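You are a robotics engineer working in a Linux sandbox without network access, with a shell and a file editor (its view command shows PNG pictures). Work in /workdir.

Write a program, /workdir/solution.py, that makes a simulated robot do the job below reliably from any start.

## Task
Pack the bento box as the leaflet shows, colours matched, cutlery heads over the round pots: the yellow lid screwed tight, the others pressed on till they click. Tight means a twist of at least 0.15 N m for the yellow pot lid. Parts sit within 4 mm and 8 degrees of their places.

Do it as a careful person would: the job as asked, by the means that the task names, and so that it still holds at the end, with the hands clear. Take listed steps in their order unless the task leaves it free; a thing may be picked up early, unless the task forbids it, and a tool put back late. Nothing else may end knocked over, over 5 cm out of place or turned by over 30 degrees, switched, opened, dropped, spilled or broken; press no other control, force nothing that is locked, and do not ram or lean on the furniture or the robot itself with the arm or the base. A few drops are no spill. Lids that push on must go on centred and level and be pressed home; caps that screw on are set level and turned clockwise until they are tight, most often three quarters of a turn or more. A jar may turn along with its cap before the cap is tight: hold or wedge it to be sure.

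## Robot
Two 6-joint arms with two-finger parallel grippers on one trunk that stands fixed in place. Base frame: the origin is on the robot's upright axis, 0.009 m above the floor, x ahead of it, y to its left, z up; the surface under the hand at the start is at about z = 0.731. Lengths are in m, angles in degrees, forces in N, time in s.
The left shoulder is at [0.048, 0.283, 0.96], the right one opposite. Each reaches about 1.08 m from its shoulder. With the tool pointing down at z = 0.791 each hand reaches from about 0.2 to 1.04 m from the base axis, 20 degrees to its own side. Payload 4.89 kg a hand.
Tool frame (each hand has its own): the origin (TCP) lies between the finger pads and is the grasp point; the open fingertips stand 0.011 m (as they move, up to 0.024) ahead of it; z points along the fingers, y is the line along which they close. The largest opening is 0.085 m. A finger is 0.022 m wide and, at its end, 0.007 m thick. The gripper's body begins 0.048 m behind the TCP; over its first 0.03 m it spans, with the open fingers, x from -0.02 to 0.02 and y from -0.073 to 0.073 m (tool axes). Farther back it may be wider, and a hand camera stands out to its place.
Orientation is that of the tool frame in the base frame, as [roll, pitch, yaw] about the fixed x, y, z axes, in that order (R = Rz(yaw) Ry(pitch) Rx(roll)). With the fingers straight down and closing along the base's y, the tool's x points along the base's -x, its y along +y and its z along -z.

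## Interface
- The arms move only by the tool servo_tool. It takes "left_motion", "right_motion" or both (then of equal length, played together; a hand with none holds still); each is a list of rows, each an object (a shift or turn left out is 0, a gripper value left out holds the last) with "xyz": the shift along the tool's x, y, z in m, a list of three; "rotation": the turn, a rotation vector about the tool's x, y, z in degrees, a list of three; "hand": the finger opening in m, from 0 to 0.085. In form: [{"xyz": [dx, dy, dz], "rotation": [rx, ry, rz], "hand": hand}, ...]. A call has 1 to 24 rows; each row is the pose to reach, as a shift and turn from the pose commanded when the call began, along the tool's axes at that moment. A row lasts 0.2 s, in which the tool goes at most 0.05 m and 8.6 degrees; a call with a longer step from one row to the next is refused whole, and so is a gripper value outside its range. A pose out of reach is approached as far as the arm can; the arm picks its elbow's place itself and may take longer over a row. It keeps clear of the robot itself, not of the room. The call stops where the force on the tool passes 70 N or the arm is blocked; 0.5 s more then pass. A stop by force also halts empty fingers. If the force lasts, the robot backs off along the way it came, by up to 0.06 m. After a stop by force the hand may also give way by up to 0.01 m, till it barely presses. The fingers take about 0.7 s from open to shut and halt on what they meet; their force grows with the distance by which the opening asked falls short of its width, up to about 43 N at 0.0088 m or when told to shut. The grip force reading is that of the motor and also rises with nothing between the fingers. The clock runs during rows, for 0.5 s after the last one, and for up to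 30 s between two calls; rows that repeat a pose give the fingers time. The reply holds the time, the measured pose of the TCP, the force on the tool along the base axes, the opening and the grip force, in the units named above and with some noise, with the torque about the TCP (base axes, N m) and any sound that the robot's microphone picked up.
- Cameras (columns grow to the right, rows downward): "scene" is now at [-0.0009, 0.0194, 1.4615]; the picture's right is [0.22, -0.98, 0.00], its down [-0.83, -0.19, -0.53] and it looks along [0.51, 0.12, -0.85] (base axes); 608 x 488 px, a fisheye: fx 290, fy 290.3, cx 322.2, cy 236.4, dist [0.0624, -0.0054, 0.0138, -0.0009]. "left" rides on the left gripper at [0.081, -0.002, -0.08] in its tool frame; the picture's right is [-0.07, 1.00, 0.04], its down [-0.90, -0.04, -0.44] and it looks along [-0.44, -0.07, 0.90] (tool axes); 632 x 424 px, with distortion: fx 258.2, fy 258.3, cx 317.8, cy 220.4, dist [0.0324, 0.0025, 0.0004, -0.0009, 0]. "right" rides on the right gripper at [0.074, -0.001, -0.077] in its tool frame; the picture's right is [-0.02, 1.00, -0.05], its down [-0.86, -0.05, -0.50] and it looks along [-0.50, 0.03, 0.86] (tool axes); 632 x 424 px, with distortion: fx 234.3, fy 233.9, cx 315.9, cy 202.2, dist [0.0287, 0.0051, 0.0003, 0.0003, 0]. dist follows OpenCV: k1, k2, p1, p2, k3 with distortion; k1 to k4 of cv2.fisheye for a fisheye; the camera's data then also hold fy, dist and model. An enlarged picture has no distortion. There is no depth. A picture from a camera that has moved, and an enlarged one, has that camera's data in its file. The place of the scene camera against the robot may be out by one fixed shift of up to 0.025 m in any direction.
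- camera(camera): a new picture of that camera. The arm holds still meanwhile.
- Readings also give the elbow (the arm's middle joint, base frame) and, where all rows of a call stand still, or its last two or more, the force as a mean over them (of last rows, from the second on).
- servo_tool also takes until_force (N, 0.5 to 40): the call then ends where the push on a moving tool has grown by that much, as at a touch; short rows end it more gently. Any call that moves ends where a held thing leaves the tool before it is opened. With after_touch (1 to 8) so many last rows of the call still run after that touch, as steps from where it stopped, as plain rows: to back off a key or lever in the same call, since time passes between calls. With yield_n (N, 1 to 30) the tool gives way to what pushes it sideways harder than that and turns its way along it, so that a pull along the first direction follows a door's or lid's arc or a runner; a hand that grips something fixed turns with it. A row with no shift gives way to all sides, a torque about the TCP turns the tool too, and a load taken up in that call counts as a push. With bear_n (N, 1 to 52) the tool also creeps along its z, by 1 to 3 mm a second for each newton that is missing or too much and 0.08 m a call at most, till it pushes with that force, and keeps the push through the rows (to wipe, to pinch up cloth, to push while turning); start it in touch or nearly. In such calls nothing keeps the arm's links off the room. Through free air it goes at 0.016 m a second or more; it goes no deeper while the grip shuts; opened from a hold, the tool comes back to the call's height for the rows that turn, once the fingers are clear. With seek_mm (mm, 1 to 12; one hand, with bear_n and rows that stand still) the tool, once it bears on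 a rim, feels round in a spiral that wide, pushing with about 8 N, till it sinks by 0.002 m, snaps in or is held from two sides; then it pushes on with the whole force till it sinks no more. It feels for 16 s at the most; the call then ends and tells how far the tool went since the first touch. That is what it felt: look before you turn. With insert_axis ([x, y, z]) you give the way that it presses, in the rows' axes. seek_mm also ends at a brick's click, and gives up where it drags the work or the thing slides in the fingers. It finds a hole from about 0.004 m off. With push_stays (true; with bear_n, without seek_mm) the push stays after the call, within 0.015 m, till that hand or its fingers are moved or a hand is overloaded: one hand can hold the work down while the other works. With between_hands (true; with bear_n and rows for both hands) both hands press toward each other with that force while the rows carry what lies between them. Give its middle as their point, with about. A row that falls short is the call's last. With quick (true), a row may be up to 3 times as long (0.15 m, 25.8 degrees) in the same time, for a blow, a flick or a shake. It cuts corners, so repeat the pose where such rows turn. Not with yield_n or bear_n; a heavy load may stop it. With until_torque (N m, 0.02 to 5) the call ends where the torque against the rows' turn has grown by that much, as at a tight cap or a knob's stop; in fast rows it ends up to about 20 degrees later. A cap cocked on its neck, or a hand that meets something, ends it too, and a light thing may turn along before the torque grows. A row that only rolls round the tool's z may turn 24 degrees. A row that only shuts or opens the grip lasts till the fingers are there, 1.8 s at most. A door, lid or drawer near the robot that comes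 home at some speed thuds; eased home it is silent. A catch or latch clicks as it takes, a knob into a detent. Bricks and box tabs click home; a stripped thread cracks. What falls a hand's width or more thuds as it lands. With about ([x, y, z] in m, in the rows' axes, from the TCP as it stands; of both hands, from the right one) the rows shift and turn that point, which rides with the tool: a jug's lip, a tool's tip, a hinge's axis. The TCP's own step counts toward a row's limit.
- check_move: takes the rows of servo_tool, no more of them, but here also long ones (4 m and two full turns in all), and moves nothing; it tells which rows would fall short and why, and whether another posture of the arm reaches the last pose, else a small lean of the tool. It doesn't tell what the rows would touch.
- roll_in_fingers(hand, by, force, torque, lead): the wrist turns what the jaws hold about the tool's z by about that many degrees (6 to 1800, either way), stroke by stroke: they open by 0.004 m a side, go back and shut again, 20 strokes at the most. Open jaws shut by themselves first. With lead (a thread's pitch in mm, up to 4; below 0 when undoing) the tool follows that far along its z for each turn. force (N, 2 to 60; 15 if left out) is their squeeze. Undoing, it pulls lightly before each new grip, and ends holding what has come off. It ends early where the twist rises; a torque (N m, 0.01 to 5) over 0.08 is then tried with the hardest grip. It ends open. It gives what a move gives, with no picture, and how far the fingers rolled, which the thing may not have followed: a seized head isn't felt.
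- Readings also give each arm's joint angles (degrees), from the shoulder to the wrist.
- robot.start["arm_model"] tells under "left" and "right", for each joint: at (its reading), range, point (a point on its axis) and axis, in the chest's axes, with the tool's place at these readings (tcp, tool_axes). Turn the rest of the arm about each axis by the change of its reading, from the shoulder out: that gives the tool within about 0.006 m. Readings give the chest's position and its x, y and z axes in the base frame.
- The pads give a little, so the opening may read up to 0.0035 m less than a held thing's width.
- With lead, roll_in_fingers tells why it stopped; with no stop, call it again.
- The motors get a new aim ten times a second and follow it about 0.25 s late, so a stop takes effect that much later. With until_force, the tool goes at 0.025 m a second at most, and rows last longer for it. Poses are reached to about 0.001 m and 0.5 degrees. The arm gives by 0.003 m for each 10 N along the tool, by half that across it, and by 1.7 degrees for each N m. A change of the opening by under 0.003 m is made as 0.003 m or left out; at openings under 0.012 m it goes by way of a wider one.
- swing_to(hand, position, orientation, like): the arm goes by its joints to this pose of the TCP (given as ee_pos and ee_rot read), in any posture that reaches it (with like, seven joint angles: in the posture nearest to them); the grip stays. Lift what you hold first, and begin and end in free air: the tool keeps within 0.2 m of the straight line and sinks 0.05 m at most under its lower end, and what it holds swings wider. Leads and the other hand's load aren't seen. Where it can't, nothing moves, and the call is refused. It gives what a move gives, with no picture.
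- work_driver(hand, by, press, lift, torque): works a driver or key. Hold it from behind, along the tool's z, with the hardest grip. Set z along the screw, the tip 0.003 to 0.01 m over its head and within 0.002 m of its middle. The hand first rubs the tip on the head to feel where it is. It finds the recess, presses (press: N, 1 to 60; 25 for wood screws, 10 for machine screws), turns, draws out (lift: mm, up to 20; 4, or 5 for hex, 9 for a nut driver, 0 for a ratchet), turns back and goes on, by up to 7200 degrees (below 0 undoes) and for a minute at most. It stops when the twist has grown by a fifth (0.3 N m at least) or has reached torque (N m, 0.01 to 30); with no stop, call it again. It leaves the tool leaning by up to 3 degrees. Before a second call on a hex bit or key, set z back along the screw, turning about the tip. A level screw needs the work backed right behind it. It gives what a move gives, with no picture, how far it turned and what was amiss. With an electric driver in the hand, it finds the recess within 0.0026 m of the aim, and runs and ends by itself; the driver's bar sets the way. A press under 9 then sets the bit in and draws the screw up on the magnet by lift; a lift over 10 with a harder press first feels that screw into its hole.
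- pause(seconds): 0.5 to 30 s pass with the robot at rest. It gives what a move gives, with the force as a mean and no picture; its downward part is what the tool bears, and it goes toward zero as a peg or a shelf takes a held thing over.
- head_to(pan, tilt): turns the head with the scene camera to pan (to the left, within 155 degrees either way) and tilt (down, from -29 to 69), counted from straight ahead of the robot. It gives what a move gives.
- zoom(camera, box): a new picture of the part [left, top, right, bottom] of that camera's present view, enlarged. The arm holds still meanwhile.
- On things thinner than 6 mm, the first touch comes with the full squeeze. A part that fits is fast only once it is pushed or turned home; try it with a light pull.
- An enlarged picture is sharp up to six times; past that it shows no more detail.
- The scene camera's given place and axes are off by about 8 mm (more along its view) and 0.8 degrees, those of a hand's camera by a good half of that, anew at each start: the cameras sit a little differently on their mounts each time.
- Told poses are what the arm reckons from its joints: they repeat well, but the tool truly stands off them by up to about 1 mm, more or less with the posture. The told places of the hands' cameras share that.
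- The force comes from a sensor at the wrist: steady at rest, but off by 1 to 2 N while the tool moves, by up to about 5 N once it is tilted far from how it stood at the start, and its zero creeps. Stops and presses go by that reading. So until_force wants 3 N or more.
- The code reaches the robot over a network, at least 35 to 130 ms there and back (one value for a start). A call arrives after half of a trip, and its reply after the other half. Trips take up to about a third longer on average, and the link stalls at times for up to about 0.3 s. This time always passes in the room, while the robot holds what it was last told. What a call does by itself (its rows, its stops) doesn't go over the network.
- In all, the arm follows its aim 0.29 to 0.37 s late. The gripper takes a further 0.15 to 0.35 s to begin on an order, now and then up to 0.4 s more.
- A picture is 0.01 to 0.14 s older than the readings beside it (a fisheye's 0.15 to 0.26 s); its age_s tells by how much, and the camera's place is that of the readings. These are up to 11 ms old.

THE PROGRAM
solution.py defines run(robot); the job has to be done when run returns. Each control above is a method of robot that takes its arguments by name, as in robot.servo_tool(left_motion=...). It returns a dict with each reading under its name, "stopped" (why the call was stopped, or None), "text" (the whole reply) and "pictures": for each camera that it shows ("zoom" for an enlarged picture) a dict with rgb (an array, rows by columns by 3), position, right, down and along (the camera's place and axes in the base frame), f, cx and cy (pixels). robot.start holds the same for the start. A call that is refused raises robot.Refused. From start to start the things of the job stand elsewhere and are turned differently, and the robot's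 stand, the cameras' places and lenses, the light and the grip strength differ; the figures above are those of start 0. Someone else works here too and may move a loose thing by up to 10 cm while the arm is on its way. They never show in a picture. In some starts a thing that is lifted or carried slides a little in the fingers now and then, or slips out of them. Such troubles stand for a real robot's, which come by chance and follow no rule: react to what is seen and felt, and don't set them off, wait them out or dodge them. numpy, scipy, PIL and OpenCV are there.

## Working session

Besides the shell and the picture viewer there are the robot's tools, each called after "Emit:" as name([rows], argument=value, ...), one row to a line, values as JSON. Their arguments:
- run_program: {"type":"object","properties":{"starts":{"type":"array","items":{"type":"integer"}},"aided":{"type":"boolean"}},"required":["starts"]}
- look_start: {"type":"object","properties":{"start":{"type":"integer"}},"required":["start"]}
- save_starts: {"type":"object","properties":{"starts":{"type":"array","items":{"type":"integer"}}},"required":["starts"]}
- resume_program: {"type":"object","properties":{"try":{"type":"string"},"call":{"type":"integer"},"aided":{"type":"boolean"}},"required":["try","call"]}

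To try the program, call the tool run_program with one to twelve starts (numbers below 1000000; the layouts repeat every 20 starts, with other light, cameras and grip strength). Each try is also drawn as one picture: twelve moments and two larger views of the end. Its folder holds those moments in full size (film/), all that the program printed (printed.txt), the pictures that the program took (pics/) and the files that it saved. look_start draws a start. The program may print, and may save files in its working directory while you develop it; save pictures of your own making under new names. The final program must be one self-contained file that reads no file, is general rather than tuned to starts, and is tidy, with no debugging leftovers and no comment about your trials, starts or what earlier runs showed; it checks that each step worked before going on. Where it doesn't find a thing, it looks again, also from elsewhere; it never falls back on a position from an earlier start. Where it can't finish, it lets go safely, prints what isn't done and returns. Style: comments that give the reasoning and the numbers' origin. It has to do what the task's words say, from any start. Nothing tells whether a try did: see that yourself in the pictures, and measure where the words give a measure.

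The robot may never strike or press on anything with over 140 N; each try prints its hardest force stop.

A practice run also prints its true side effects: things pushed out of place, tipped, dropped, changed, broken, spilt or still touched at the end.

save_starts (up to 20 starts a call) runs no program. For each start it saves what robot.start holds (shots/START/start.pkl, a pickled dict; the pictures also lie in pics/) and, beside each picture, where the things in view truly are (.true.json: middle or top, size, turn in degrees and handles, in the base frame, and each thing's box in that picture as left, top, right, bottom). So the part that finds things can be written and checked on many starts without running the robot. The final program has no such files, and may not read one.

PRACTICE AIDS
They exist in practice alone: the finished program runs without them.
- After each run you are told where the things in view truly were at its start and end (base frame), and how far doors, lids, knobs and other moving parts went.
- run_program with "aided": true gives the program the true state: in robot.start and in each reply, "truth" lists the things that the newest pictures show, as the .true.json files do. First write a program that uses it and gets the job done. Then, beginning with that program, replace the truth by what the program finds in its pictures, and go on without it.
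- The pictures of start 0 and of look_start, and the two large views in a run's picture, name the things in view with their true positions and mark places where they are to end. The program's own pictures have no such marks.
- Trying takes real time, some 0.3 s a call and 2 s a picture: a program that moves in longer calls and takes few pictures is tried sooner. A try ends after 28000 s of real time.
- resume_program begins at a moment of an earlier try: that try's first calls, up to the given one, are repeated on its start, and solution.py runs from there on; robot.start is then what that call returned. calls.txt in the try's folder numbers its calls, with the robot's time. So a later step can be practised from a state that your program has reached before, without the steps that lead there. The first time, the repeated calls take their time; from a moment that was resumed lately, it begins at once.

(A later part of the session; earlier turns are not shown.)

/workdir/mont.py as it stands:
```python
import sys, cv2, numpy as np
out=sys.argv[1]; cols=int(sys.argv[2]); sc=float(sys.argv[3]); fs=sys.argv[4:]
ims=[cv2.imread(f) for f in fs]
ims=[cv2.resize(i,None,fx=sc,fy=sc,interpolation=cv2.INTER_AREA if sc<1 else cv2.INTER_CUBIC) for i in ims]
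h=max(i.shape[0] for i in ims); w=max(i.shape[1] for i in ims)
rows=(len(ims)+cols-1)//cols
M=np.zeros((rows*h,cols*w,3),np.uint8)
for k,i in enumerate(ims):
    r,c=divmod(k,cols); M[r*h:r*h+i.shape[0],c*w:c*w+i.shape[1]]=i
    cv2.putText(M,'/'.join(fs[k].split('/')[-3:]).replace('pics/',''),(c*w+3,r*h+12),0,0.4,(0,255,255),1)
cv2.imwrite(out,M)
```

Emit:
run_program(starts=[260,261,262,263,264,265,266,267,250,251,252,256])

```text
start 260: the program ran to its end; ended at 1128 s after 599 calls; force stops 0; side effects: none; picture: runs/086_start260/film.png
truly, at the start (base frame, m): bento box middle [0.504, 0.025, 0.769], turned -91.0 degrees; ice pack middle [0.371, -0.044, 0.754], turned 178.0 degrees; divider middle [0.541, -0.193, 0.76], turned 81.0 degrees; divider middle [0.578, -0.199, 0.76], turned 81.0 degrees; lettuce tub middle [0.671, -0.272, 0.751], turned 143.0 degrees; mince tub middle [0.34, -0.192, 0.751], turned -157.0 degrees; salsa pot middle [0.396, -0.312, 0.751], turned -88.0 degrees; dressing pot middle [0.668, -0.004, 0.751], turned 33.0 degrees; travel fork middle [0.345, 0.497, 0.736], turned -89.0 degrees; travel spoon middle [0.428, 0.261, 0.736], turned -77.0 degrees; cutlery rest middle [0.558, 0.434, 0.739], turned -11.0 degrees; green tub lid middle [0.474, -0.16, 0.737], turned -109.0 degrees; brown tub lid middle [0.717, -0.443, 0.737], turned 179.0 degrees; red pot lid middle [0.502, -0.358, 0.737], turned -173.0 degrees; yellow pot lid middle [0.54, -0.463, 0.737], turned -97.0 degrees; bento lid middle [0.598, 0.269, 0.75], turned 3.0 degrees
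truly, at the end (base frame, m): bento box middle [0.507, 0.026, 0.769], turned -91.0 degrees; divider middle [0.508, 0.087, 0.758], turned 88.0 degrees; divider middle [0.504, -0.034, 0.758], turned 90.0 degrees; lettuce tub middle [0.553, 0.087, 0.755], turned -91.0 degrees; dressing pot middle [0.461, -0.034, 0.755], turned 25.0 degrees; cutlery rest middle [0.507, 0.026, 0.789], turned -91.0 degrees; green tub lid middle [0.553, 0.087, 0.773], turned -91.0 degrees; bento lid middle [0.507, 0.026, 0.817], turned 88.0 degrees
the ice pack slipped in the fingers; trying again
The bento box is packed and shut.

start 261: the program ran to its end; ended at 1083 s after 605 calls; force stops 0; side effects: none; picture: runs/086_start261/film.png
truly, at the start (base frame, m): bento box middle [0.474, 0.026, 0.778], turned 180.0 degrees; ice pack middle [0.309, -0.051, 0.764], turned 1.0 degrees; divider middle [0.425, -0.519, 0.769], turned -48.0 degrees; divider middle [0.398, -0.544, 0.769], turned -48.0 degrees; lettuce tub middle [0.529, -0.24, 0.761], turned 106.0 degrees; mince tub middle [0.33, -0.218, 0.761], turned -40.0 degrees; salsa pot middle [0.618, -0.139, 0.761], turned -33.0 degrees; dressing pot middle [0.389, -0.396, 0.761], turned 44.0 degrees; travel fork middle [0.354, 0.366, 0.746], turned -102.0 degrees; travel spoon middle [0.342, 0.156, 0.746], turned 72.0 degrees; cutlery rest middle [0.481, 0.337, 0.749], turned -97.0 degrees; green tub lid middle [0.648, -0.463, 0.747], turned -33.0 degrees; brown tub lid middle [0.558, -0.367, 0.747], turned -79.0 degrees; red pot lid middle [0.456, -0.109, 0.747], turned 178.0 degrees; yellow pot lid middle [0.417, -0.309, 0.747], turned -177.0 degrees; bento lid middle [0.631, 0.279, 0.76], turned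 -100.0 degrees
truly, at the end (base frame, m): bento box middle [0.535, 0.034, 0.778], turned -179.0 degrees; ice pack middle [0.535, 0.033, 0.768], turned 1.0 degrees; lettuce tub middle [0.596, -0.008, 0.765], turned -179.0 degrees; mince tub middle [0.593, 0.079, 0.765], turned 1.0 degrees; salsa pot middle [0.476, -0.011, 0.765], turned -120.0 degrees; travel fork middle [0.536, 0.02, 0.803], turned -179.0 degrees; travel spoon middle [0.532, 0.048, 0.803], turned -179.0 degrees; cutlery rest middle [0.534, 0.033, 0.797], turned -178.0 degrees; green tub lid middle [0.596, -0.008, 0.782], turned 2.0 degrees; brown tub lid middle [0.593, 0.079, 0.782], turned 1.0 degrees; red pot lid middle [0.476, -0.011, 0.782], turned 30.0 degrees; yellow pot lid middle [0.475, 0.076, 0.782], turned -105.0 degrees; bento lid middle [0.535, 0.034, 0.825], turned -179.0 degrees; divider rack middle [0.411, -0.532, 0.751], turned 132.0 degrees
the views of the box do not agree; looking again
The bento box is packed and shut.

start 262: the program ran to its end; ended at 1037 s after 573 calls; force stops 0; side effects: none; picture: runs/086_start262/film.png
truly, at the start (base frame, m): bento box middle [0.68, 0.01, 0.769], turned -95.0 degrees; ice pack middle [0.539, 0.074, 0.754], turned 163.0 degrees; divider middle [0.487, -0.132, 0.759], turned -4.0 degrees; divider middle [0.496, -0.171, 0.759], turned -4.0 degrees; lettuce tub middle [0.61, -0.198, 0.751], turned 62.0 degrees; mince tub middle [0.81, -0.157, 0.751], turned -109.0 degrees; salsa pot middle [0.734, -0.363, 0.751], turned 88.0 degrees; dressing pot middle [0.72, -0.186, 0.751], turned 103.0 degrees; travel fork middle [0.5, 0.459, 0.736], turned -86.0 degrees; travel spoon middle [0.469, 0.129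, 0.736], turned -105.0 degrees; cutlery rest middle [0.569, 0.324, 0.738], turned -99.0 degrees; green tub lid middle [0.512, -0.42, 0.737], turned 51.0 degrees; brown tub lid middle [0.56, -0.298, 0.737], turned 176.0 degrees; red pot lid middle [0.805, -0.439, 0.737], turned 3.0 degrees; yellow pot lid middle [0.722, -0.526, 0.737], turned 158.0 degrees; bento lid middle [0.751, 0.328, 0.75], turned 180.0 degrees
truly, at the end (base frame, m): bento box middle [0.682, 0.012, 0.769], turned -95.0 degrees; ice pack middle [0.681, 0.013, 0.758], turned 85.0 degrees; divider middle [0.688, 0.075, 0.758], turned 84.0 degrees; divider middle [0.676, -0.049, 0.758], turned 86.0 degrees; lettuce tub middle [0.733, 0.07, 0.755], turned 85.0 degrees; mince tub middle [0.643, 0.078, 0.755], turned -95.0 degrees; salsa pot middle [0.722, -0.054, 0.755], turned 84.0 degrees; dressing pot middle [0.632, -0.045, 0.755], turned 95.0 degrees; travel fork middle [0.696, 0.012, 0.795], turned -95.0 degrees; travel spoon middle [0.668, 0.014, 0.795], turned -95.0 degrees; cutlery rest middle [0.682, 0.013, 0.789], turned -95.0 degrees; brown tub lid middle [0.643, 0.078, 0.773], turned -95.0 degrees; red pot lid middle [0.722, -0.054, 0.773], turned -2.0 degrees; bento lid middle [0.682, 0.012, 0.818], turned -95.0 degrees
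The bento box is packed and shut.

start 263: the program ran to its end; ended at 997 s after 568 calls; force stops 0; side effects: none; picture: runs/086_start263/film.png
truly, at the start (base frame, m): bento box middle [0.553, -0.025, 0.781], turned -167.0 degrees; ice pack middle [0.385, -0.187, 0.767], turned 164.0 degrees; divider middle [0.602, -0.279, 0.772], turned 105.0 degrees; divider middle [0.638, -0.269, 0.772], turned 105.0 degrees; lettuce tub middle [0.511, -0.275, 0.764], turned -92.0 degrees; mince tub middle [0.385, -0.336, 0.764], turned 157.0 degrees; salsa pot middle [0.643, -0.523, 0.764], turned 115.0 degrees; dressing pot middle [0.72, -0.229, 0.764], turned 30.0 degrees; travel fork middle [0.361, 0.277, 0.749], turned -103.0 degrees; travel spoon middle [0.338, 0.089, 0.749], turned -96.0 degrees; cutlery rest middle [0.425, 0.239, 0.751], turned -100.0 degrees; green tub lid middle [0.376, -0.476, 0.75], turned 119.0 degrees; brown tub lid middle [0.66, -0.441, 0.75], turned 24.0 degrees; red pot lid middle [0.469, -0.536, 0.75], turned 130.0 degrees; yellow pot lid middle [0.463, -0.609, 0.75], turned -99.0 degrees; bento lid middle [0.618, 0.205, 0.763], turned 178.0 degrees
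truly, at the end (base frame, m): bento box middle [0.556, -0.022, 0.781], turned -167.0 degrees; ice pack middle [0.556, -0.021, 0.771], turned 13.0 degrees; divider middle [0.497, -0.035, 0.771], turned -167.0 degrees; divider middle [0.615, -0.009, 0.771], turned -168.0 degrees; lettuce tub middle [0.625, -0.052, 0.768], turned -167.0 degrees; mince tub middle [0.606, 0.035, 0.768], turned -167.0 degrees; salsa pot middle [0.506, -0.078, 0.768], turned 37.0 degrees; dressing pot middle [0.487, 0.009, 0.768], turned -51.0 degrees; cutlery rest middle [0.556, -0.023, 0.801], turned -167.0 degrees; brown tub lid middle [0.606, 0.035, 0.785], turned 13.0 degrees; bento lid middle [0.556, -0.022, 0.829], turned -167.0 degrees; divider rack middle [0.62, -0.274, 0.753], turned -75.0 degrees
The bento box is packed and shut.

start 264: the program ran to its end; ended at 1115 s after 605 calls; force stops 0; side effects: none; picture: runs/086_start264/film.png
truly, at the start (base frame, m): bento box middle [0.589, 0.079, 0.783], turned 105.0 degrees; ice pack middle [0.451, 0.013, 0.768], turned 21.0 degrees; divider middle [0.74, -0.12, 0.774], turned 88.0 degrees; divider middle [0.777, -0.121, 0.774], turned 88.0 degrees; lettuce tub middle [0.615, -0.111, 0.765], turned 60.0 degrees; mince tub middle [0.542, -0.211, 0.765], turned -15.0 degrees; salsa pot middle [0.768, 0.03, 0.765], turned 77.0 degrees; dressing pot middle [0.556, -0.428, 0.765], turned 49.0 degrees; travel fork middle [0.386, 0.455, 0.751], turned -84.0 degrees; travel spoon middle [0.399, 0.23, 0.751], turned 101.0 degrees; cutlery rest middle [0.529, 0.363, 0.753], turned -99.0 degrees; green tub lid middle [0.746, -0.262, 0.752], turned -85.0 degrees; brown tub lid middle [0.646, -0.238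, 0.752], turned 178.0 degrees; red pot lid middle [0.527, -0.342, 0.752], turned 41.0 degrees; yellow pot lid middle [0.467, -0.116, 0.752], turned 91.0 degrees; bento lid middle [0.717, 0.413, 0.764], turned -1.0 degrees
truly, at the end (base frame, m): bento box middle [0.593, 0.077, 0.783], turned 106.0 degrees; divider middle [0.578, 0.133, 0.773], turned -73.0 degrees; divider middle [0.61, 0.019, 0.773], turned -75.0 degrees; salsa pot middle [0.535, 0.121, 0.77], turned 92.0 degrees; cutlery rest middle [0.594, 0.077, 0.802], turned 106.0 degrees; bento lid middle [0.593, 0.077, 0.83], turned -74.0 degrees
the dressing pot is no longer where it was seen; trying again
The bento box is packed and shut.

start 265: the program ran to its end; ended at 1023 s after 575 calls; force stops 0; side effects: none; picture: runs/086_start265/film.png
truly, at the start (base frame, m): bento box middle [0.493, 0.083, 0.777], turned -100.0 degrees; ice pack middle [0.317, 0.048, 0.762], turned 4.0 degrees; divider middle [0.673, 0.099, 0.768], turned -111.0 degrees; divider middle [0.638, 0.112, 0.768], turned -111.0 degrees; lettuce tub middle [0.434, -0.171, 0.759], turned -175.0 degrees; mince tub middle [0.627, -0.139, 0.759], turned -131.0 degrees; salsa pot middle [0.377, -0.251, 0.759], turned 175.0 degrees; dressing pot middle [0.572, -0.288, 0.759], turned -53.0 degrees; travel fork middle [0.351, 0.226, 0.744], turned 86.0 degrees; travel spoon middle [0.433, 0.355, 0.744], turned 83.0 degrees; cutlery rest middle [0.534, 0.378, 0.747], turned -101.0 degrees; green tub lid middle [0.47, -0.298, 0.745], turned -32.0 degrees; brown tub lid middle [0.378, -0.398, 0.745], turned 33.0 degrees; red pot lid middle [0.713, -0.354, 0.745], turned -32.0 degrees; yellow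 pot lid middle [0.624, -0.469, 0.745], turned -151.0 degrees; bento lid middle [0.731, 0.38, 0.758], turned 79.0 degrees
truly, at the end (base frame, m): bento box middle [0.497, 0.086, 0.777], turned -100.0 degrees; divider middle [0.487, 0.027, 0.767], turned -101.0 degrees; divider middle [0.508, 0.147, 0.767], turned -100.0 degrees; mince tub middle [0.463, 0.156, 0.764], turned -100.0 degrees; travel spoon middle [0.482, 0.09, 0.803], turned -100.0 degrees; cutlery rest middle [0.496, 0.087, 0.797], turned -100.0 degrees; bento lid middle [0.497, 0.086, 0.826], turned 80.0 degrees
The bento box is packed and shut.

start 266: the program ran to its end; ended at 1126 s after 620 calls; force stops 0; side effects: none; picture: runs/086_start266/film.png
truly, at the start (base frame, m): bento box middle [0.564, -0.009, 0.77], turned -90.0 degrees; ice pack middle [0.454, 0.148, 0.756], turned 88.0 degrees; divider middle [0.508, -0.247, 0.761], turned -155.0 degrees; divider middle [0.492, -0.213, 0.761], turned -155.0 degrees; lettuce tub middle [0.603, -0.234, 0.752], turned -93.0 degrees; mince tub middle [0.579, -0.315, 0.752], turned 175.0 degrees; salsa pot middle [0.707, -0.177, 0.752], turned 45.0 degrees; dressing pot middle [0.37, -0.462, 0.752], turned 55.0 degrees; travel fork middle [0.37, 0.03, 0.737], turned 94.0 degrees; travel spoon middle [0.449, 0.419, 0.737], turned 107.0 degrees; cutlery rest middle [0.677, 0.179, 0.74], turned 159.0 degrees; green tub lid middle [0.71, -0.287, 0.738], turned 26.0 degrees; brown tub lid middle [0.436, -0.337, 0.738], turned -151.0 degrees; red pot lid middle [0.649, -0.445, 0.738], turned 166.0 degrees; yellow pot lid middle [0.569, -0.567, 0.738], turned -114.0 degrees; bento lid middle [0.638, 0.421, 0.751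], turned 122.0 degrees
truly, at the end (base frame, m): bento box middle [0.569, -0.007, 0.77], turned -91.0 degrees; ice pack middle [0.57, -0.006, 0.76], turned 89.0 degrees; divider middle [0.57, 0.055, 0.76], turned -91.0 degrees; divider middle [0.569, -0.066, 0.76], turned -92.0 degrees; lettuce tub middle [0.615, 0.054, 0.757], turned -91.0 degrees; salsa pot middle [0.612, -0.069, 0.757], turned 44.0 degrees; cutlery rest middle [0.569, -0.007, 0.79], turned -91.0 degrees; green tub lid middle [0.615, 0.054, 0.774], turned 89.0 degrees; bento lid middle [0.569, -0.007, 0.818], turned -91.0 degrees; divider rack middle [0.5, -0.23, 0.742], turned 25.0 degrees
the dressing pot is no longer where it was seen; trying again
the box lid slipped in the fingers; trying again
The bento box is packed and shut.

start 267: the program ran to its end; ended at 1156 s after 599 calls; force stops 0; side effects: none; picture: runs/086_start267/film.png
truly, at the start (base frame, m): bento box middle [0.543, 0.033, 0.785], turned 168.0 degrees; ice pack middle [0.355, 0.044, 0.77], turned 168.0 degrees; divider middle [0.352, -0.171, 0.776], turned -39.0 degrees; divider middle [0.329, -0.199, 0.776], turned -39.0 degrees; lettuce tub middle [0.55, -0.16, 0.767], turned 96.0 degrees; mince tub middle [0.717, -0.189, 0.767], turned -68.0 degrees; salsa pot middle [0.339, -0.429, 0.767], turned 164.0 degrees; dressing pot middle [0.43, -0.31, 0.767], turned -25.0 degrees; travel fork middle [0.343, 0.447, 0.753], turned -92.0 degrees; travel spoon middle [0.345, 0.263, 0.753], turned -104.0 degrees; cutlery rest middle [0.44, 0.3, 0.755], turned -91.0 degrees; green tub lid middle [0.53, -0.308, 0.754], turned 78.0 degrees; brown tub lid middle [0.454, -0.16, 0.754],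 turned -10.0 degrees; red pot lid middle [0.629, -0.287, 0.754], turned -143.0 degrees; yellow pot lid middle [0.619, -0.413, 0.754], turned 4.0 degrees; bento lid middle [0.588, 0.308, 0.766], turned -98.0 degrees
truly, at the end (base frame, m): bento box middle [0.547, 0.032, 0.785], turned 168.0 degrees; bento lid middle [0.547, 0.032, 0.832], turned 168.0 degrees
the salsa pot has to be set down for another grasp; trying again
the cutlery rest slipped in the fingers; trying again
The bento box is packed and shut.

start 250: the program ran to its end; ended at 1030 s after 573 calls; force stops 0; side effects: none; picture: runs/086_start250/film.png
truly, at the start (base frame, m): bento box middle [0.481, 0.038, 0.787], turned -84.0 degrees; ice pack middle [0.326, 0.045, 0.772], turned -4.0 degrees; divider middle [0.509, -0.191, 0.777], turned 118.0 degrees; divider middle [0.543, -0.173, 0.777], turned 118.0 degrees; lettuce tub middle [0.637, -0.342, 0.769], turned -44.0 degrees; mince tub middle [0.264, -0.214, 0.769], turned -111.0 degrees; salsa pot middle [0.509, -0.462, 0.769], turned -159.0 degrees; dressing pot middle [0.324, -0.104, 0.769], turned -84.0 degrees; travel fork middle [0.361, 0.534, 0.753], turned 11.0 degrees; travel spoon middle [0.273, 0.128, 0.753], turned -99.0 degrees; cutlery rest middle [0.419, 0.305, 0.756], turned -58.0 degrees; green tub lid middle [0.537, -0.366, 0.754], turned -100.0 degrees; brown tub lid middle [0.383, -0.479, 0.754], turned -12.0 degrees; red pot lid middle [0.399, -0.304, 0.754], turned -135.0 degrees; yellow pot lid middle [0.354, -0.181, 0.754], turned -108.0 degrees; bento lid middle [0.614, 0.366, 0.768], turned 56.0 degrees
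truly, at the end (base frame, m): bento box middle [0.483, 0.041, 0.787], turned -83.0 degrees; divider middle [0.475, 0.102, 0.776], turned 96.0 degrees; divider middle [0.49, -0.022, 0.776], turned 98.0 degrees; lettuce tub middle [0.521, 0.109, 0.773], turned -83.0 degrees; salsa pot middle [0.536, -0.017, 0.773], turned -152.0 degrees; cutlery rest middle [0.483, 0.041, 0.807], turned -83.0 degrees; green tub lid middle [0.521, 0.109, 0.791], turned 97.0 degrees; red pot lid middle [0.536, -0.017, 0.791], turned -128.0 degrees; bento lid middle [0.483, 0.041, 0.836], turned -83.0 degrees; divider rack middle [0.526, -0.182, 0.758], turned -62.0 degrees
the ice pack is no longer where it was seen; trying again
The bento box is packed and shut.

start 251: the program ran to its end; ended at 1140 s after 595 calls; force stops 0; side effects: none; picture: runs/086_start251/film.png
truly, at the start (base frame, m): bento box middle [0.571, 0.138, 0.783], turned 8.0 degrees; ice pack middle [0.347, 0.139, 0.768], turned -155.0 degrees; divider middle [0.573, -0.13, 0.774], turned 88.0 degrees; divider middle [0.613, -0.12, 0.774], turned 87.0 degrees; lettuce tub middle [0.511, -0.238, 0.765], turned 147.0 degrees; mince tub middle [0.382, -0.059, 0.765], turned 88.0 degrees; salsa pot middle [0.389, -0.35, 0.765], turned -16.0 degrees; dressing pot middle [0.661, -0.042, 0.765], turned -9.0 degrees; travel fork middle [0.278, 0.462, 0.749], turned -93.0 degrees; travel spoon middle [0.326, 0.314, 0.749], turned 99.0 degrees; cutlery rest middle [0.412, 0.426, 0.752], turned -88.0 degrees; green tub lid middle [0.359, -0.184, 0.75], turned 109.0 degrees; brown tub lid middle [0.492, -0.106, 0.75], turned 75.0 degrees; red pot lid middle [0.692, -0.205, 0.75], turned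 78.0 degrees; yellow pot lid middle [0.464, -0.385, 0.75], turned -92.0 degrees; bento lid middle [0.589, 0.409, 0.764], turned -90.0 degrees
truly, at the end (base frame, m): bento box middle [0.572, 0.139, 0.783], turned 8.0 degrees; ice pack middle [0.572, 0.14, 0.772], turned -172.0 degrees; divider middle [0.511, 0.13, 0.772], turned 9.0 degrees; divider middle [0.635, 0.149, 0.772], turned 7.0 degrees; mince tub middle [0.516, 0.084, 0.769], turned 8.0 degrees; dressing pot middle [0.643, 0.103, 0.769], turned -97.0 degrees; cutlery rest middle [0.572, 0.14, 0.804], turned 8.0 degrees; brown tub lid middle [0.516, 0.084, 0.787], turned 8.0 degrees; red pot lid middle [0.628, 0.194, 0.787], turned -3.0 degrees; bento lid middle [0.572, 0.139, 0.833], turned -172.0 degrees
the fork has to be set down for another grasp; trying again
The bento box is packed and shut.

start 252: the program ran to its end; ended at 1165 s after 607 calls; force stops 0; side effects: none; picture: runs/086_start252/film.png
truly, at the start (base frame, m): bento box middle [0.62, 0.082, 0.77], turned 18.0 degrees; ice pack middle [0.41, -0.021, 0.755], turned 13.0 degrees; divider middle [0.502, -0.219, 0.76], turned 141.0 degrees; divider middle [0.526, -0.189, 0.76], turned 141.0 degrees; lettuce tub middle [0.649, -0.153, 0.751], turned -82.0 degrees; mince tub middle [0.564, -0.105, 0.751], turned 48.0 degrees; salsa pot middle [0.731, -0.116, 0.751], turned -93.0 degrees; dressing pot middle [0.72, -0.032, 0.751], turned 43.0 degrees; travel fork middle [0.393, 0.192, 0.736], turned -85.0 degrees; travel spoon middle [0.342, 0.445, 0.736], turned 97.0 degrees; cutlery rest middle [0.469, 0.326, 0.738], turned -74.0 degrees; green tub lid middle [0.794, -0.189, 0.737], turned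 -148.0 degrees; brown tub lid middle [0.823, -0.364, 0.737], turned 2.0 degrees; red pot lid middle [0.609, -0.481, 0.737], turned 117.0 degrees; yellow pot lid middle [0.648, -0.257, 0.737], turned -103.0 degrees; bento lid middle [0.627, 0.4, 0.75], turned 99.0 degrees
truly, at the end (base frame, m): bento box middle [0.622, 0.083, 0.77], turned 18.0 degrees; salsa pot middle [0.668, 0.145, 0.756], turned -164.0 degrees; dressing pot middle [0.698, 0.059, 0.756], turned 32.0 degrees; cutlery rest middle [0.623, 0.083, 0.79], turned 18.0 degrees; green tub lid middle [0.547, 0.106, 0.774], turned -162.0 degrees; bento lid middle [0.622, 0.083, 0.819], turned -162.0 degrees
the lettuce tub slipped in the fingers; trying again
the spoon has to be set down for another grasp; trying again
The bento box is packed and shut.

start 256: the program ran to its end; ended at 1470 s after 580 calls; force stops 0; side effects: none; picture: runs/086_start256/film.png
truly, at the start (base frame, m): bento box middle [0.516, 0.04, 0.768], turned 79.0 degrees; ice pack middle [0.667, -0.011, 0.754], turned -172.0 degrees; divider middle [0.641, -0.17, 0.759], turned 97.0 degrees; divider middle [0.678, -0.165, 0.759], turned 97.0 degrees; lettuce tub middle [0.388, -0.131, 0.751], turned -82.0 degrees; mince tub middle [0.846, -0.26, 0.751], turned -160.0 degrees; salsa pot middle [0.556, -0.26, 0.751], turned -98.0 degrees; dressing pot middle [0.454, -0.427, 0.751], turned 109.0 degrees; travel fork middle [0.389, 0.484, 0.736], turned -70.0 degrees; travel spoon middle [0.396, 0.198, 0.736], turned -84.0 degrees; cutlery rest middle [0.486, 0.314, 0.738], turned -95.0 degrees; green tub lid middle [0.484, -0.185, 0.737], turned -103.0 degrees; brown tub lid middle [0.674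, -0.33, 0.737], turned -47.0 degrees; red pot lid middle [0.507, -0.354, 0.737], turned -93.0 degrees; yellow pot lid middle [0.58, -0.177, 0.737], turned -151.0 degrees; bento lid middle [0.663, 0.387, 0.75], turned -94.0 degrees
truly, at the end (base frame, m): bento box middle [0.516, 0.041, 0.768], turned 79.0 degrees; ice pack middle [0.516, 0.041, 0.758], turned -101.0 degrees; divider middle [0.527, 0.099, 0.758], turned -101.0 degrees; divider middle [0.55, -0.014, 0.763], turned -115.0 degrees; lettuce tub middle [0.388, -0.131, 0.751], turned -82.0 degrees; mince tub middle [0.846, -0.26, 0.751], turned -160.0 degrees; salsa pot middle [0.556, -0.26, 0.751], turned -98.0 degrees; dressing pot middle [0.454, -0.427, 0.751], turned 109.0 degrees; travel fork middle [0.389, 0.484, 0.736], turned -70.0 degrees; travel spoon middle [0.396, 0.198, 0.736], turned -84.0 degrees; cutlery rest middle [0.486, 0.314, 0.738], turned -95.0 degrees; green tub lid middle [0.484, -0.185, 0.737], turned -103.0 degrees; brown tub lid middle [0.674, -0.33, 0.737], turned -47.0 degrees; red pot lid middle [0.507, -0.354, 0.737], turned -93.0 degrees; yellow pot lid middle [0.58, -0.177, 0.737], turned -151.0 degrees; bento lid middle [0.663, 0.387, 0.75], turned -94.0 degrees
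the divider slipped in the fingers; trying again
the fingers did not get round the flat divider; trying again
the fingers did not get round the divider; trying again
the fingers did not get round the divider; trying again
the divider is not where it was seen; trying again
the divider is not where it was seen; trying again
the divider is not where it was seen; trying again
the divider is not where it was seen; trying again
the divider is not where it was seen; trying again
the divider is not where it was seen; trying again
the divider is not where it was seen; trying again
the divider is not where it was seen; trying again
the divider is not where it was seen; trying again
Giving up: the divider is not where it was seen.  Not done: divider, lettuce tub, mince tub, salsa pot, dressing pot, green lid, brown lid, red lid, yellow lid, cutlery rest, spoon, fork, box lid.
```

```bash
cd /workdir && python3 dev/last.py 086; ls runs/086_start256 | head; ls runs/086_start256/pics | sed -n 1,200p | tr '\n' ' '; sed -n 100,200p runs/086_start256/calls.txt | cut -c1-150
```

```text
calls.txt
film
film.png
pics
printed.txt
solution.py
000_left.json 000_left.png 000_right.json 000_right.png 000_scene.json 000_scene.png 004_zoom.json 004_zoom.png 005_zoom.json 005_zoom.png 006_zoom.json 006_zoom.png 008_zoom.json 008_zoom.png 011_zoom.json 011_zoom.png 013_zoom.json 013_zoom.png 016_zoom.json 016_zoom.png 018_zoom.json 018_zoom.png 033_zoom.json 033_zoom.png 037_zoom.json 037_zoom.png 039_zoom.json 039_zoom.png 041_zoom.json 041_zoom.png 044_zoom.json 044_zoom.png 046_zoom.json 046_zoom.png 061_zoom.json 061_zoom.png 063_zoom.json 063_zoom.png 064_zoom.json 064_zoom.png 065_zoom.json 065_zoom.png 066_zoom.json 066_zoom.png 067_zoom.json 067_zoom.png 070_zoom.json 070_zoom.png 072_zoom.json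 072_zoom.png 074_zoom.json 074_zoom.png 078_zoom.json 078_zoom.png 085_zoom.json 085_zoom.png 086_zoom.json 086_zoom.png 093_zoom.json 093_zoom.png 100_zoom.json 100_zoom.png 102_zoom.json 102_zoom.png 104_zoom.json 104_zoom.png 106_zoom.json 106_zoom.png 108_zoom.json 108_zoom.png 112_zoom.json 112_zoom.png 122_zoom.json 122_zoom.png 126_zoom.json 126_zoom.png 129_zoom.json 129_zoom.png 132_zoom.json 132_zoom.png 135_zoom.json 135_zoom.png 141_zoom.json 141_zoom.png 143_zoom.json 143_zoom.png 145_zoom.json 145_zoom.png 148_zoom.json 148_zoom.png 156_zoom.json 156_zoom.png 157_zoom.json 157_zoom.png 173_zoom.json 173_zoom.png 174_zoom.json 174_zoom.png 197_zoom.json 197_zoom.png 199_zoom.json 199_zoom.png 201_zoom.json 201_zoom.png 203_zoom.json 203_zoom.png 206_zoom.json 206_zoom.png 209_zoom.json 209_zoom.png 216_zoom.json 216_zoom.png 218_zoom.json 218_zoom.png 220_zoom.json 220_zoom.png 223_zoom.json 223_zoom.png 226_zoom.json 226_zoom.png 233_zoom.json 233_zoom.png 235_zoom.json 235_zoom.png 239_zoom.json 239_zoom.png 240_zoom.json 240_zoom.png 243_zoom.json 243_zoom.png 244_zoom.json 244_zoom.png 248_zoom.json 248_zoom.png 249_zoom.json 249_zoom.png 250_zoom.json 250_zoom.png 255_zoom.json 255_zoom.png 256_zoom.json 256_zoom.png 260_zoom.json 260_zoom.png 261_zoom.json 261_zoom.png 262_zoom.json 262_zoom.png 267_zoom.json 267_zoom.png 268_zoom.json 268_zoom.png 272_zoom.json 272_zoom.png 273_zoom.json 273_zoom.png 278_zoom.json 278_zoom.png 279_zoom.json 279_zoom.png 283_zoom.json 283_zoom.png 284_zoom.json 284_zoom.png 289_zoom.json 289_zoom.png 290_zoom.json 290_zoom.png 291_zoom.json 291_zoom.png 294_zoom.json 294_zoom.png 297_zoom.json 297_zoom.png 299_zoom.json 299_zoom.png 301_zoom.json 301_zoom.png 303_zoom.json 303_zoom.png 305_zoom.json 305_zoom.png 307_zoom.json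 307_zoom.png 309_zoom.json 309_zoom.png 312_zoom.json 312_zoom.png 314_zoom.json 314_zoom.png 317_zoom.json 317_zoom.png 319_zoom.json 319_zoom.png 321_zoom.json 321_zoom.png 323_zoom.json 323_zoom.png 325_zoom.json 325_zoom.png 100 223.3 s zoom
101 230.8 s servo_tool
102 231.7 s servo_tool
103 231.7 s zoom
104 237.4 s servo_tool
105 238.9 s servo_tool
106 239.0 s zoom
107 243.9 s servo_tool
108 243.9 s zoom
109 248.9 s servo_tool
110 250.9 s servo_tool
111 250.9 s zoom
112 252.1 s servo_tool
113 253.8 s servo_tool
114 254.9 s servo_tool
115 258.1 s servo_tool
116 258.1 s zoom
117 259.9 s servo_tool
118 259.9 s zoom
119 262.7 s servo_tool
120 262.8 s zoom
121 265.5 s servo_tool
122 267.8 s servo_tool
123 267.9 s zoom
124 270.2 s servo_tool
125 271.9 s servo_tool
126 273.6 s servo_tool
127 275.7 s servo_tool
128 281.3 s servo_tool
129 282.6 s servo_tool
130 282.7 s zoom
131 282.8 s zoom
132 284.8 s servo_tool
133 286.5 s servo_tool
134 287.8 s servo_tool
135 289.2 s servo_tool
136 294.3 s servo_tool
137 295.6 s servo_tool
138 297.4 s servo_tool
139 298.7 s servo_tool
140 300.4 s servo_tool
141 301.7 s servo_tool
142 303.4 s servo_tool
143 305.7 s servo_tool
144 307.6 s servo_tool
145 307.6 s zoom
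146 307.7 s zoom
147 309.7 s servo_tool
148 311.4 s servo_tool
149 313.2 s servo_tool
150 314.6 s servo_tool
151 316.2 s servo_tool
152 317.5 s servo_tool
153 319.1 s servo_tool
154 320.5 s servo_tool
155 322.2 s servo_tool
156 323.5 s servo_tool
157 325.0 s servo_tool
158 326.3 s servo_tool
159 331.9 s servo_tool
160 337.4 s servo_tool
161 338.4 s servo_tool
162 339.9 s servo_tool
163 341.6 s servo_tool
164 343.1 s servo_tool
165 344.6 s servo_tool
166 346.5 s servo_tool
167 346.6 s zoom
168 348.3 s servo_tool
169 348.4 s zoom
170 350.9 s servo_tool
171 350.9 s zoom
172 352.8 s servo_tool
173 352.9 s zoom
174 355.7 s servo_tool
175 355.8 s zoom
176 358.5 s servo_tool
177 359.8 s servo_tool
178 359.9 s zoom
179 361.6 s servo_tool
180 363.2 s servo_tool
181 364.7 s servo_tool
182 366.4 s servo_tool
183 367.5 s servo_tool
184 369.2 s servo_tool
185 369.2 s zoom
186 371.1 s servo_tool
187 371.1 s zoom
188 372.8 s servo_tool
189 372.9 s zoom
190 375.7 s servo_tool
191 375.7 s zoom
192 378.5 s servo_tool
193 379.8 s servo_tool
194 379.8 s zoom
195 381.8 s servo_tool
196 383.3 s servo_tool
197 384.8 s servo_tool
198 386.5 s servo_tool
199 387.6 s servo_tool
200 389.3 s servo_tool
```

View /tmp/m.png

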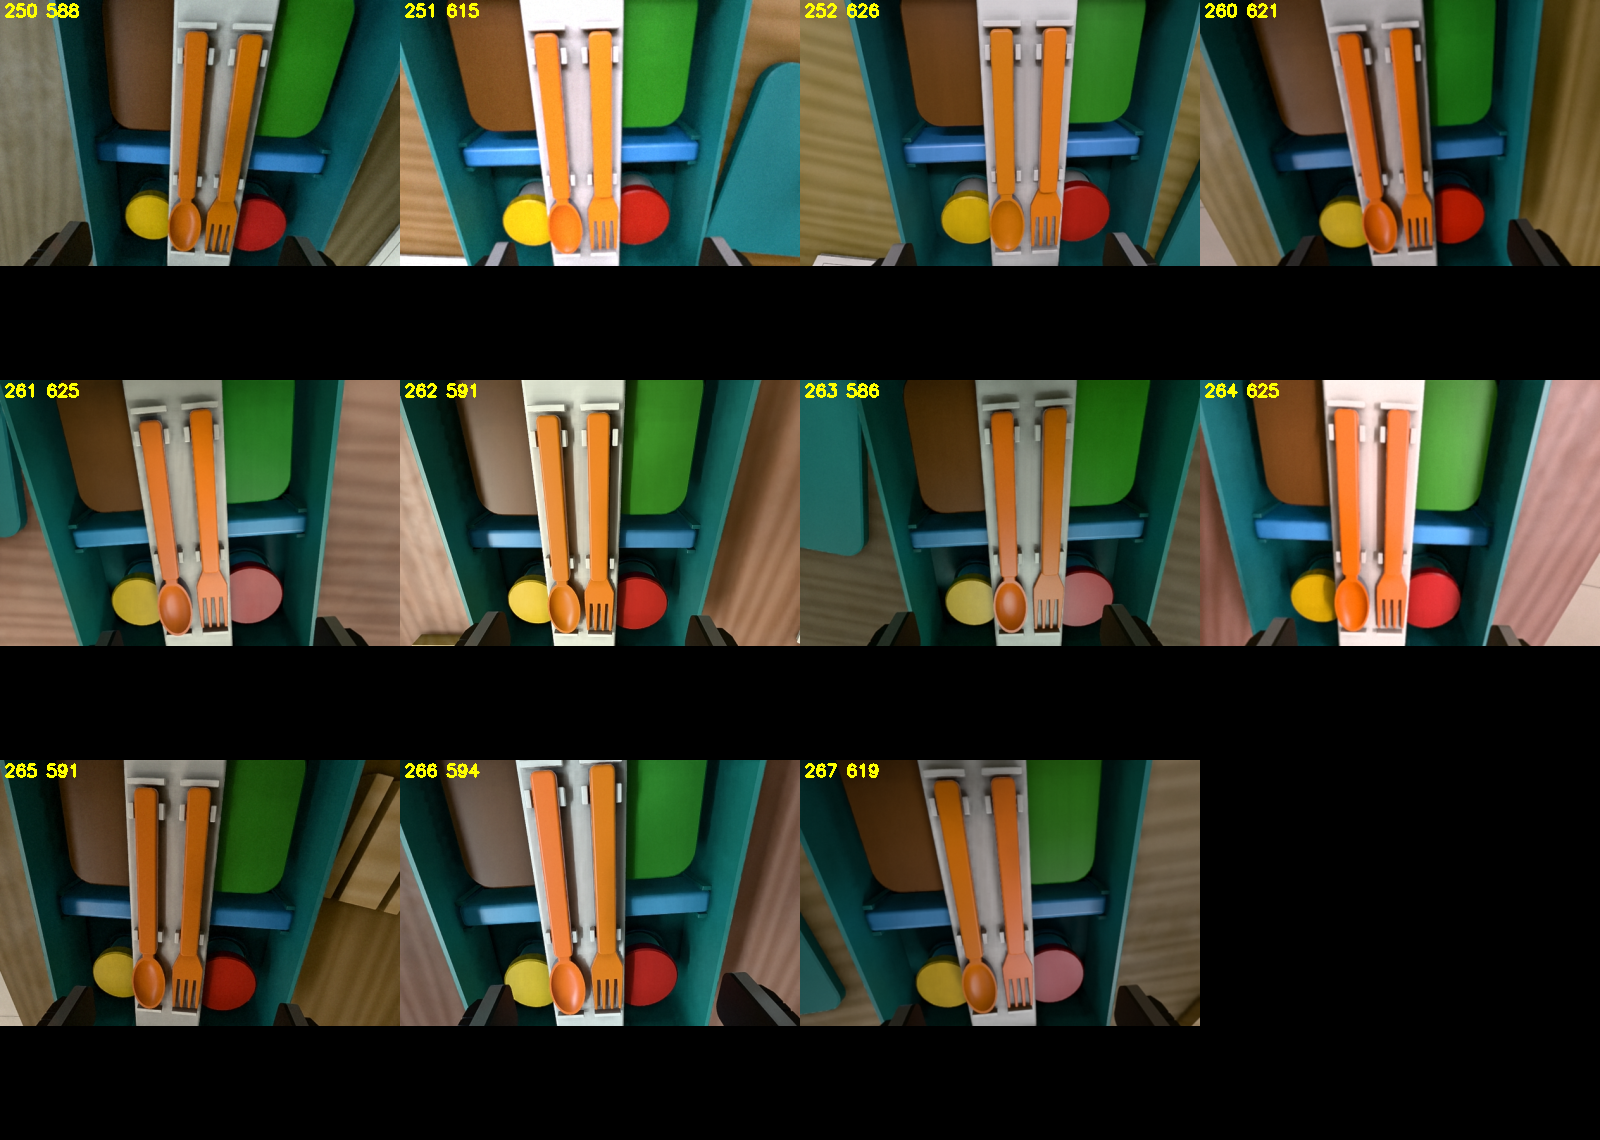

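```bash
cd /workdir && P=runs/086_start256/pics; python3 mont.py /tmp/m.png 4 0.62 $P/148_zoom.png $P/156_zoom.png $P/173_zoom.png $P/174_zoom.png $P/197_zoom.png $P/199_zoom.png $P/206_zoom.png $P/209_zoom.png $P/216_zoom.png $P/223_zoom.png $P/226_zoom.png $P/233_zoom.png
```

```text
(no output)
```

View /tmp/m.png

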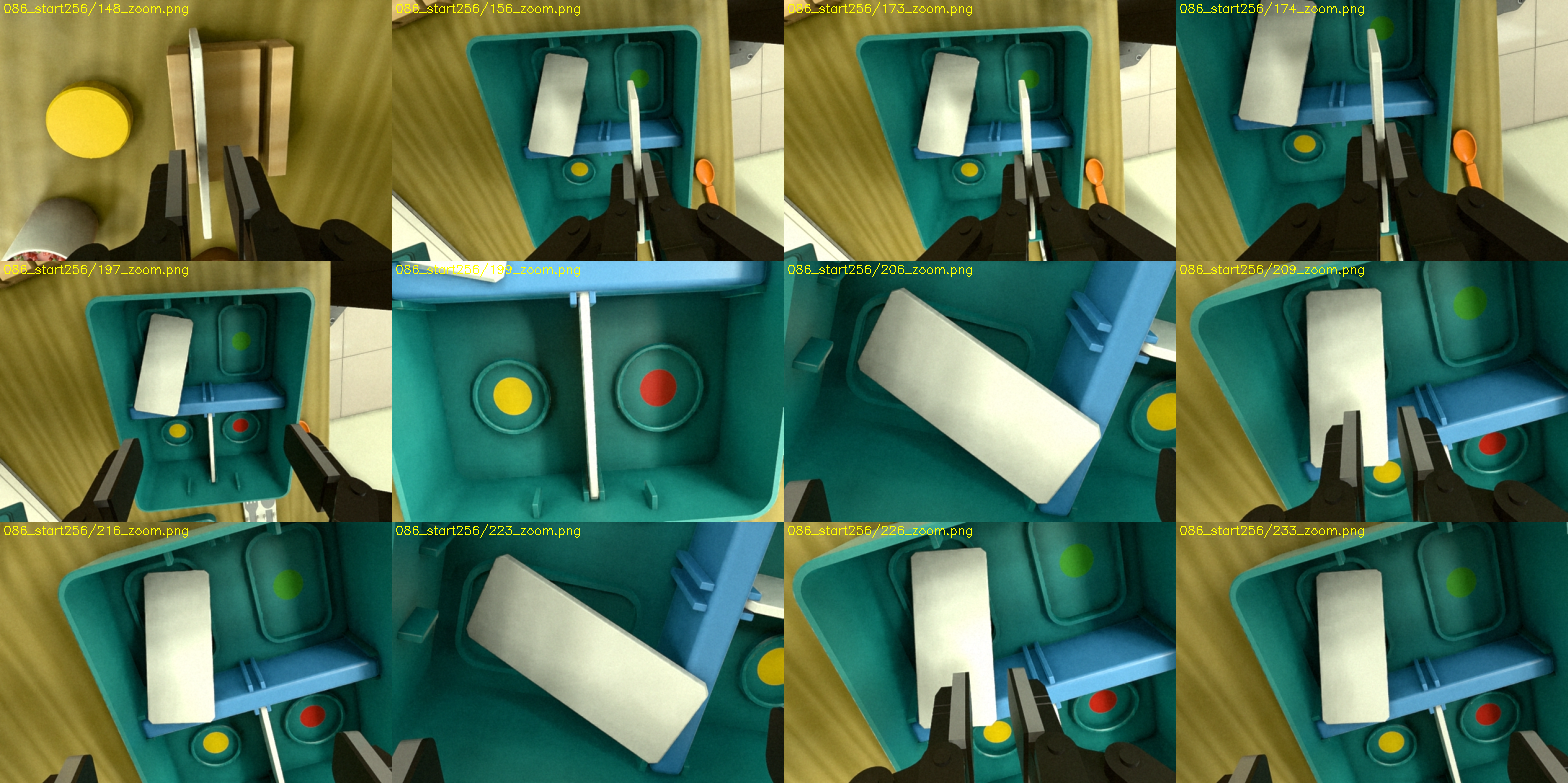

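```bash
cd /workdir && P=runs/086_start256/pics; python3 mont.py /tmp/m.png 3 0.75 $P/112_zoom.png $P/122_zoom.png $P/126_zoom.png $P/129_zoom.png $P/132_zoom.png $P/135_zoom.png; cat src/c_hands.py
```

```text
# --------------------------------------------------------------------------- cameras and hands

DOWNWARD = np.diag([-1.0, 1.0, -1.0, 1.0])     # the tool at yaw 0: its camera on the robot's side
WRIST_RANGE = 168.0     # the last joint turns 175 degrees either way
REACH = 0.9             # from the shoulder's axis, with the tool pointing down
FLIPPED_REACH = 0.46    # ... and with the wrist flipped, where a joint meets its end sooner
CREEP = 2 * MM          # per row: at 10 mm/s a touch stops the arm before the force builds up
LANDING = np.array([0.8 * MM] * 3 + [0.45] * 3)    # it moves in steps of 1 mm and 0.5 degrees
TOUCH = 4.0             # N; the reading is off by up to 2 N while the tool moves


def tool_pose(position, yaw):
    return pose_of(position, yaw) @ DOWNWARD


def backed(tool, distance):
    return tool @ pose_of((0, 0, -distance))


class Camera:
    def __init__(self, robot, name):
        self.robot, self.name = robot, name
        self.lens = robot.start['pictures'][name]
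        self.error = np.eye(4)

    def enlarge(self, told, points):
        """A picture of the part of the view that holds the points; with None, of all of it."""
        lens = self.lens
        size = np.array(lens['rgb'].shape[1::-1])
        low, high = np.zeros(2), size
        if points is not None:
            rays = apply(inverse(told @ self.error), points)
            rays = np.clip(rays / np.maximum(rays[:, 2:], 0.01), (-2, -2, 1), (2, 2, 1))
            matrix = np.array([[lens['f'], 0, lens['cx']],
                               [0, lens.get('fy', lens['f']), lens['cy']], [0, 0, 1]], float)
            model = cv2.fisheye if lens.get('model') == 'fisheye' else cv2
            pixels = model.projectPoints(rays[None], np.zeros(3), np.zeros(3), matrix,
                                         np.array(lens.get('dist', [0] * 4), float))[0]
            low = np.clip(pixels.reshape(-1, 2).min(0), 0, size - 60)
            high = np.clip(pixels.reshape(-1, 2).max(0), low + 60, size)
        reply = self.robot.zoom(camera=self.name, box=[int(v) for v in (*low, *high)])
        return Picture(reply['pictures']['zoom'], self)


class Hand:
    """One arm.  pose is the measured pose of its tool, aim the commanded one."""

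    def __init__(self, robot, side):
        self.robot, self.side, self.sign = robot, side, 1 if side == 'left' else -1
        self.camera = Camera(robot, side)
        self.shoulder = np.array(robot.start['arm_model'][side]['point'][0][:2])
        self.parking = tool_pose((0.45, 0.42 * self.sign, 1.13), 0)
        self.clicks, self.holding, self.aim = 0, None, np.eye(4)
        self.read(robot.start)
        self.aim = self.pose
        self.mount = inverse(self.pose) @ told_pose(self.camera.lens)

    def read(self, reply):
        self.pose = pose_of(reply[f'{self.side}_ee_pos'])
        self.pose[:3, :3] = Rotation.from_euler('xyz', reply[f'{self.side}_ee_rot'],
                                                degrees=True).as_matrix()
        self.force = np.array(reply[f'{self.side}_wrist_force'])
        self.opening = reply[f'{self.side}_gripper_width']
        self.joints = np.array(reply[f'{self.side}_joint angles'])
        self.stopped = reply['stopped']
        self.clicks += bool(re.search('heard:.*(click|snap)', reply['text']))
        # The arm lands anywhere within LANDING of its aim.  Chasing that would double the error,
        # so only a larger miss is taken in full as a change of the aim.
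        miss = np.r_[apply(inverse(self.aim), self.position), turn_between(self.aim, self.pose)]
        miss *= np.where(abs(miss) > LANDING, 1, 0.2)
        self.aim = self.aim @ twist(miss[:3], np.radians(miss[3:]))

    @property
    def position(self):
        return self.pose[:3, 3]

    @property
    def flipped(self):
        """Whether the hand hangs 0.1 m behind its wrist, and not ahead of it."""
        return self.joints[5] < 0

    def heading(self, position):
        """The yaw at which the wrist joint is in its middle; the hand hangs 0.134 m inward of
        the arm's plane."""
        x, y = position[:2] - self.shoulder
        inward = self.sign * np.arcsin(min(1, 0.134 / np.hypot(x, y)))
        return np.degrees(np.arctan2(y, x) + inward) + 180 * self.flipped

    def wrist(self, pose):
        return wrap(yaw_of(pose) - self.heading(pose[:3, 3]))

    def distance(self, pose):
        """Of the wrist, 0.25 m behind the TCP, from the shoulder's axis."""
        return np.linalg.norm(backed(pose, 0.25)[:2, 3] - self.shoulder)

    def is_near(self, pose):
        """At the table's level the arm gets within 0.28 m of its shoulder's axis only flipped."""
        return self.distance(pose) < 0.29

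    def flip(self, height):
        """Swing the wrist over, which also turns the hand by half a turn."""
        position = np.r_[self.shoulder + (0.3, 0), height]
        yaw = self.heading(position)
        self.travel(tool_pose(position, yaw), height)
        like = self.joints - np.sign(self.joints[5]) * np.array((0, 0, 0, 0, 180, 180, 0))
        self.aim = tool_pose(position, yaw + 180)
        self.order(self.robot.swing_to, hand=self.side, position=position.tolist(),
                   orientation=[180, 0, float(wrap(yaw))], like=like.tolist())

    def order(self, control, **arguments):
        try:
            self.read(control(**arguments))
        except self.robot.Refused as refusal:
            self.aim = self.pose
            raise Setback(f'a move of the {self.side} hand was refused: {refusal}') from refusal

    def send(self, rows, **options):
        self.order(self.robot.servo_tool, **{f'{self.side}_motion': rows}, **options)
        if self.holding and 'left the tool' in (self.stopped or ''):
            raise Setback(f'the {self.holding} slipped in the fingers')

    def play(self, poses, opening=None, **options):
        """Up to 24 poses as the rows of one call."""
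        rows = [{'xyz': apply(inverse(self.aim), pose[:3, 3]).tolist(),
                 'rotation': turn_between(self.aim, pose).tolist()} for pose in poses]
        if opening is not None:
            rows[0]['hand'] = float(np.clip(opening, 0, 0.085))
        self.aim = poses[-1]
        self.send(rows, **options)

    def follow(self, poses, opening=None, **options):
        """Returns whether the arm got through the poses without a stop."""
        for stretch in (poses[k:k + 24] for k in range(0, len(poses), 24)):
            self.play(stretch, opening, **options)
            if self.stopped:
                return False
            if np.linalg.norm(self.position - stretch[-1][:3, 3]) > 0.01:
                if self.position[0] < 0.32:     # up against the robot's body, only ahead is free
                    self.play(self.line(self.aim, pose_of((0.04, 0, 0)) @ self.aim, 5 * MM),
                              until_force=TOUCH)
                raise Setback(f'the {self.side} hand does not reach that far')
        return True

    def line(self, start, end, step):
        """Poses from start to end, turning the way that the wrist joint allows."""
        yaws = [self.heading(pose[:3, 3]) + self.wrist(pose) for pose in (start, end)]
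        leans = [turn_between(tool_pose((0, 0, 0), yaw), pose)
                 for yaw, pose in zip(yaws, (start, end))]
        turn = abs(yaws[1] - yaws[0]) + np.linalg.norm(leans[1] - leans[0])
        shift = end[:3, 3] - start[:3, 3]
        # 7 degrees a row keep the 24 rows of a call under half a turn.
        count = int(np.ceil(max(1, np.linalg.norm(shift) / step, turn / 7)))
        return [tool_pose(start[:3, 3] + t * shift, yaws[0] + t * (yaws[1] - yaws[0]))
                @ twist((0, 0, 0), np.radians(leans[0] + t * (leans[1] - leans[0])))
                for t in np.arange(1, count + 1) / count]

    def move(self, *waypoints, step=0.035, opening=None):
        """Through free air; the last pose is repeated so that the arm is at rest afterwards."""
        poses = [pose for start, end in zip((self.aim, *waypoints), waypoints)
                 for pose in self.line(start, end, step)]
        while not self.follow(poses + poses[-1:], opening):
            # A thing that both fingertips merely leant on also counts as held, and as lost.
            if 'left the tool' not in self.stopped:
                raise Setback(f'the {self.side} hand was stopped on its way')
            poses = poses[np.argmin([np.linalg.norm(pose - self.aim) for pose in poses]):]

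    def feel(self, goal, force=TOUCH, step=CREEP):
        """Creep toward the goal.  Returns whether something was met."""
        return not self.follow(self.line(self.aim, goal, step), until_force=force)

    def rise(self, by, step=0.015):
        self.move(raised(self.aim, by), step=step)

    def travel(self, goal, height, opening=None):
        """Up to the height, across, and down to the goal."""
        over = [raised(pose, max(0, height - pose[2, 3])) for pose in (self.aim, goal)]
        self.move(*over, goal, opening=opening)

    def fingers(self, opening):
        """The second row covers the gripper's delay."""
        self.send([{'hand': float(np.clip(opening, 0, 0.085))}] * 2)

    def bear(self, force, rows=8, **options):
        """Press along the fingers, standing still."""
        self.send([{'xyz': [0, 0, 0]}] * rows, bear_n=force, **options)

    def screw(self, angle, force, torque):
        """Turn clockwise while bearing down.  Returns whether the twist grew by the torque."""
        self.bear(force, 4)
        self.send([{'rotation': [0, 0, turn]} for turn in range(6, angle + 1, 6)],
                  bear_n=force, until_torque=torque)
        return 'torque' in (self.stopped or '')

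    def relax(self):
        """Take the load off the arm, which gives by 0.3 mm a newton along the tool and by half
        that across it."""
        load = self.pose[:3, :3].T @ self.force
        if np.linalg.norm(load) > 3:
            self.send([{'xyz': (load * (0.15, 0.15, 0.3) * MM * t).tolist()} for t in (0.5, 1, 1)])

    def lift_off(self):
        """After a hard press, a third of the load is left at first, as the fingers give too."""
        self.relax()
        self.relax()
        self.rise(0.015)

    def look(self, points=None, margin=0.3 * MM, cover=None):
        """A picture with the fingers masked, and cover, the hull of what they hold.  margin allows
        for the camera's unknown place."""
        picture = self.camera.enlarge(self.pose @ self.mount, points)
        for block in gripper_blocks(self.opening)[:-1]:
            x, y, z = np.add(block, (-margin, margin))
            picture.hide(apply(self.pose, [(i, j, k) for i in x for j in y for k in z]))
        if cover is not None:
            picture.hide(apply(self.pose, cover))
        return picture
```

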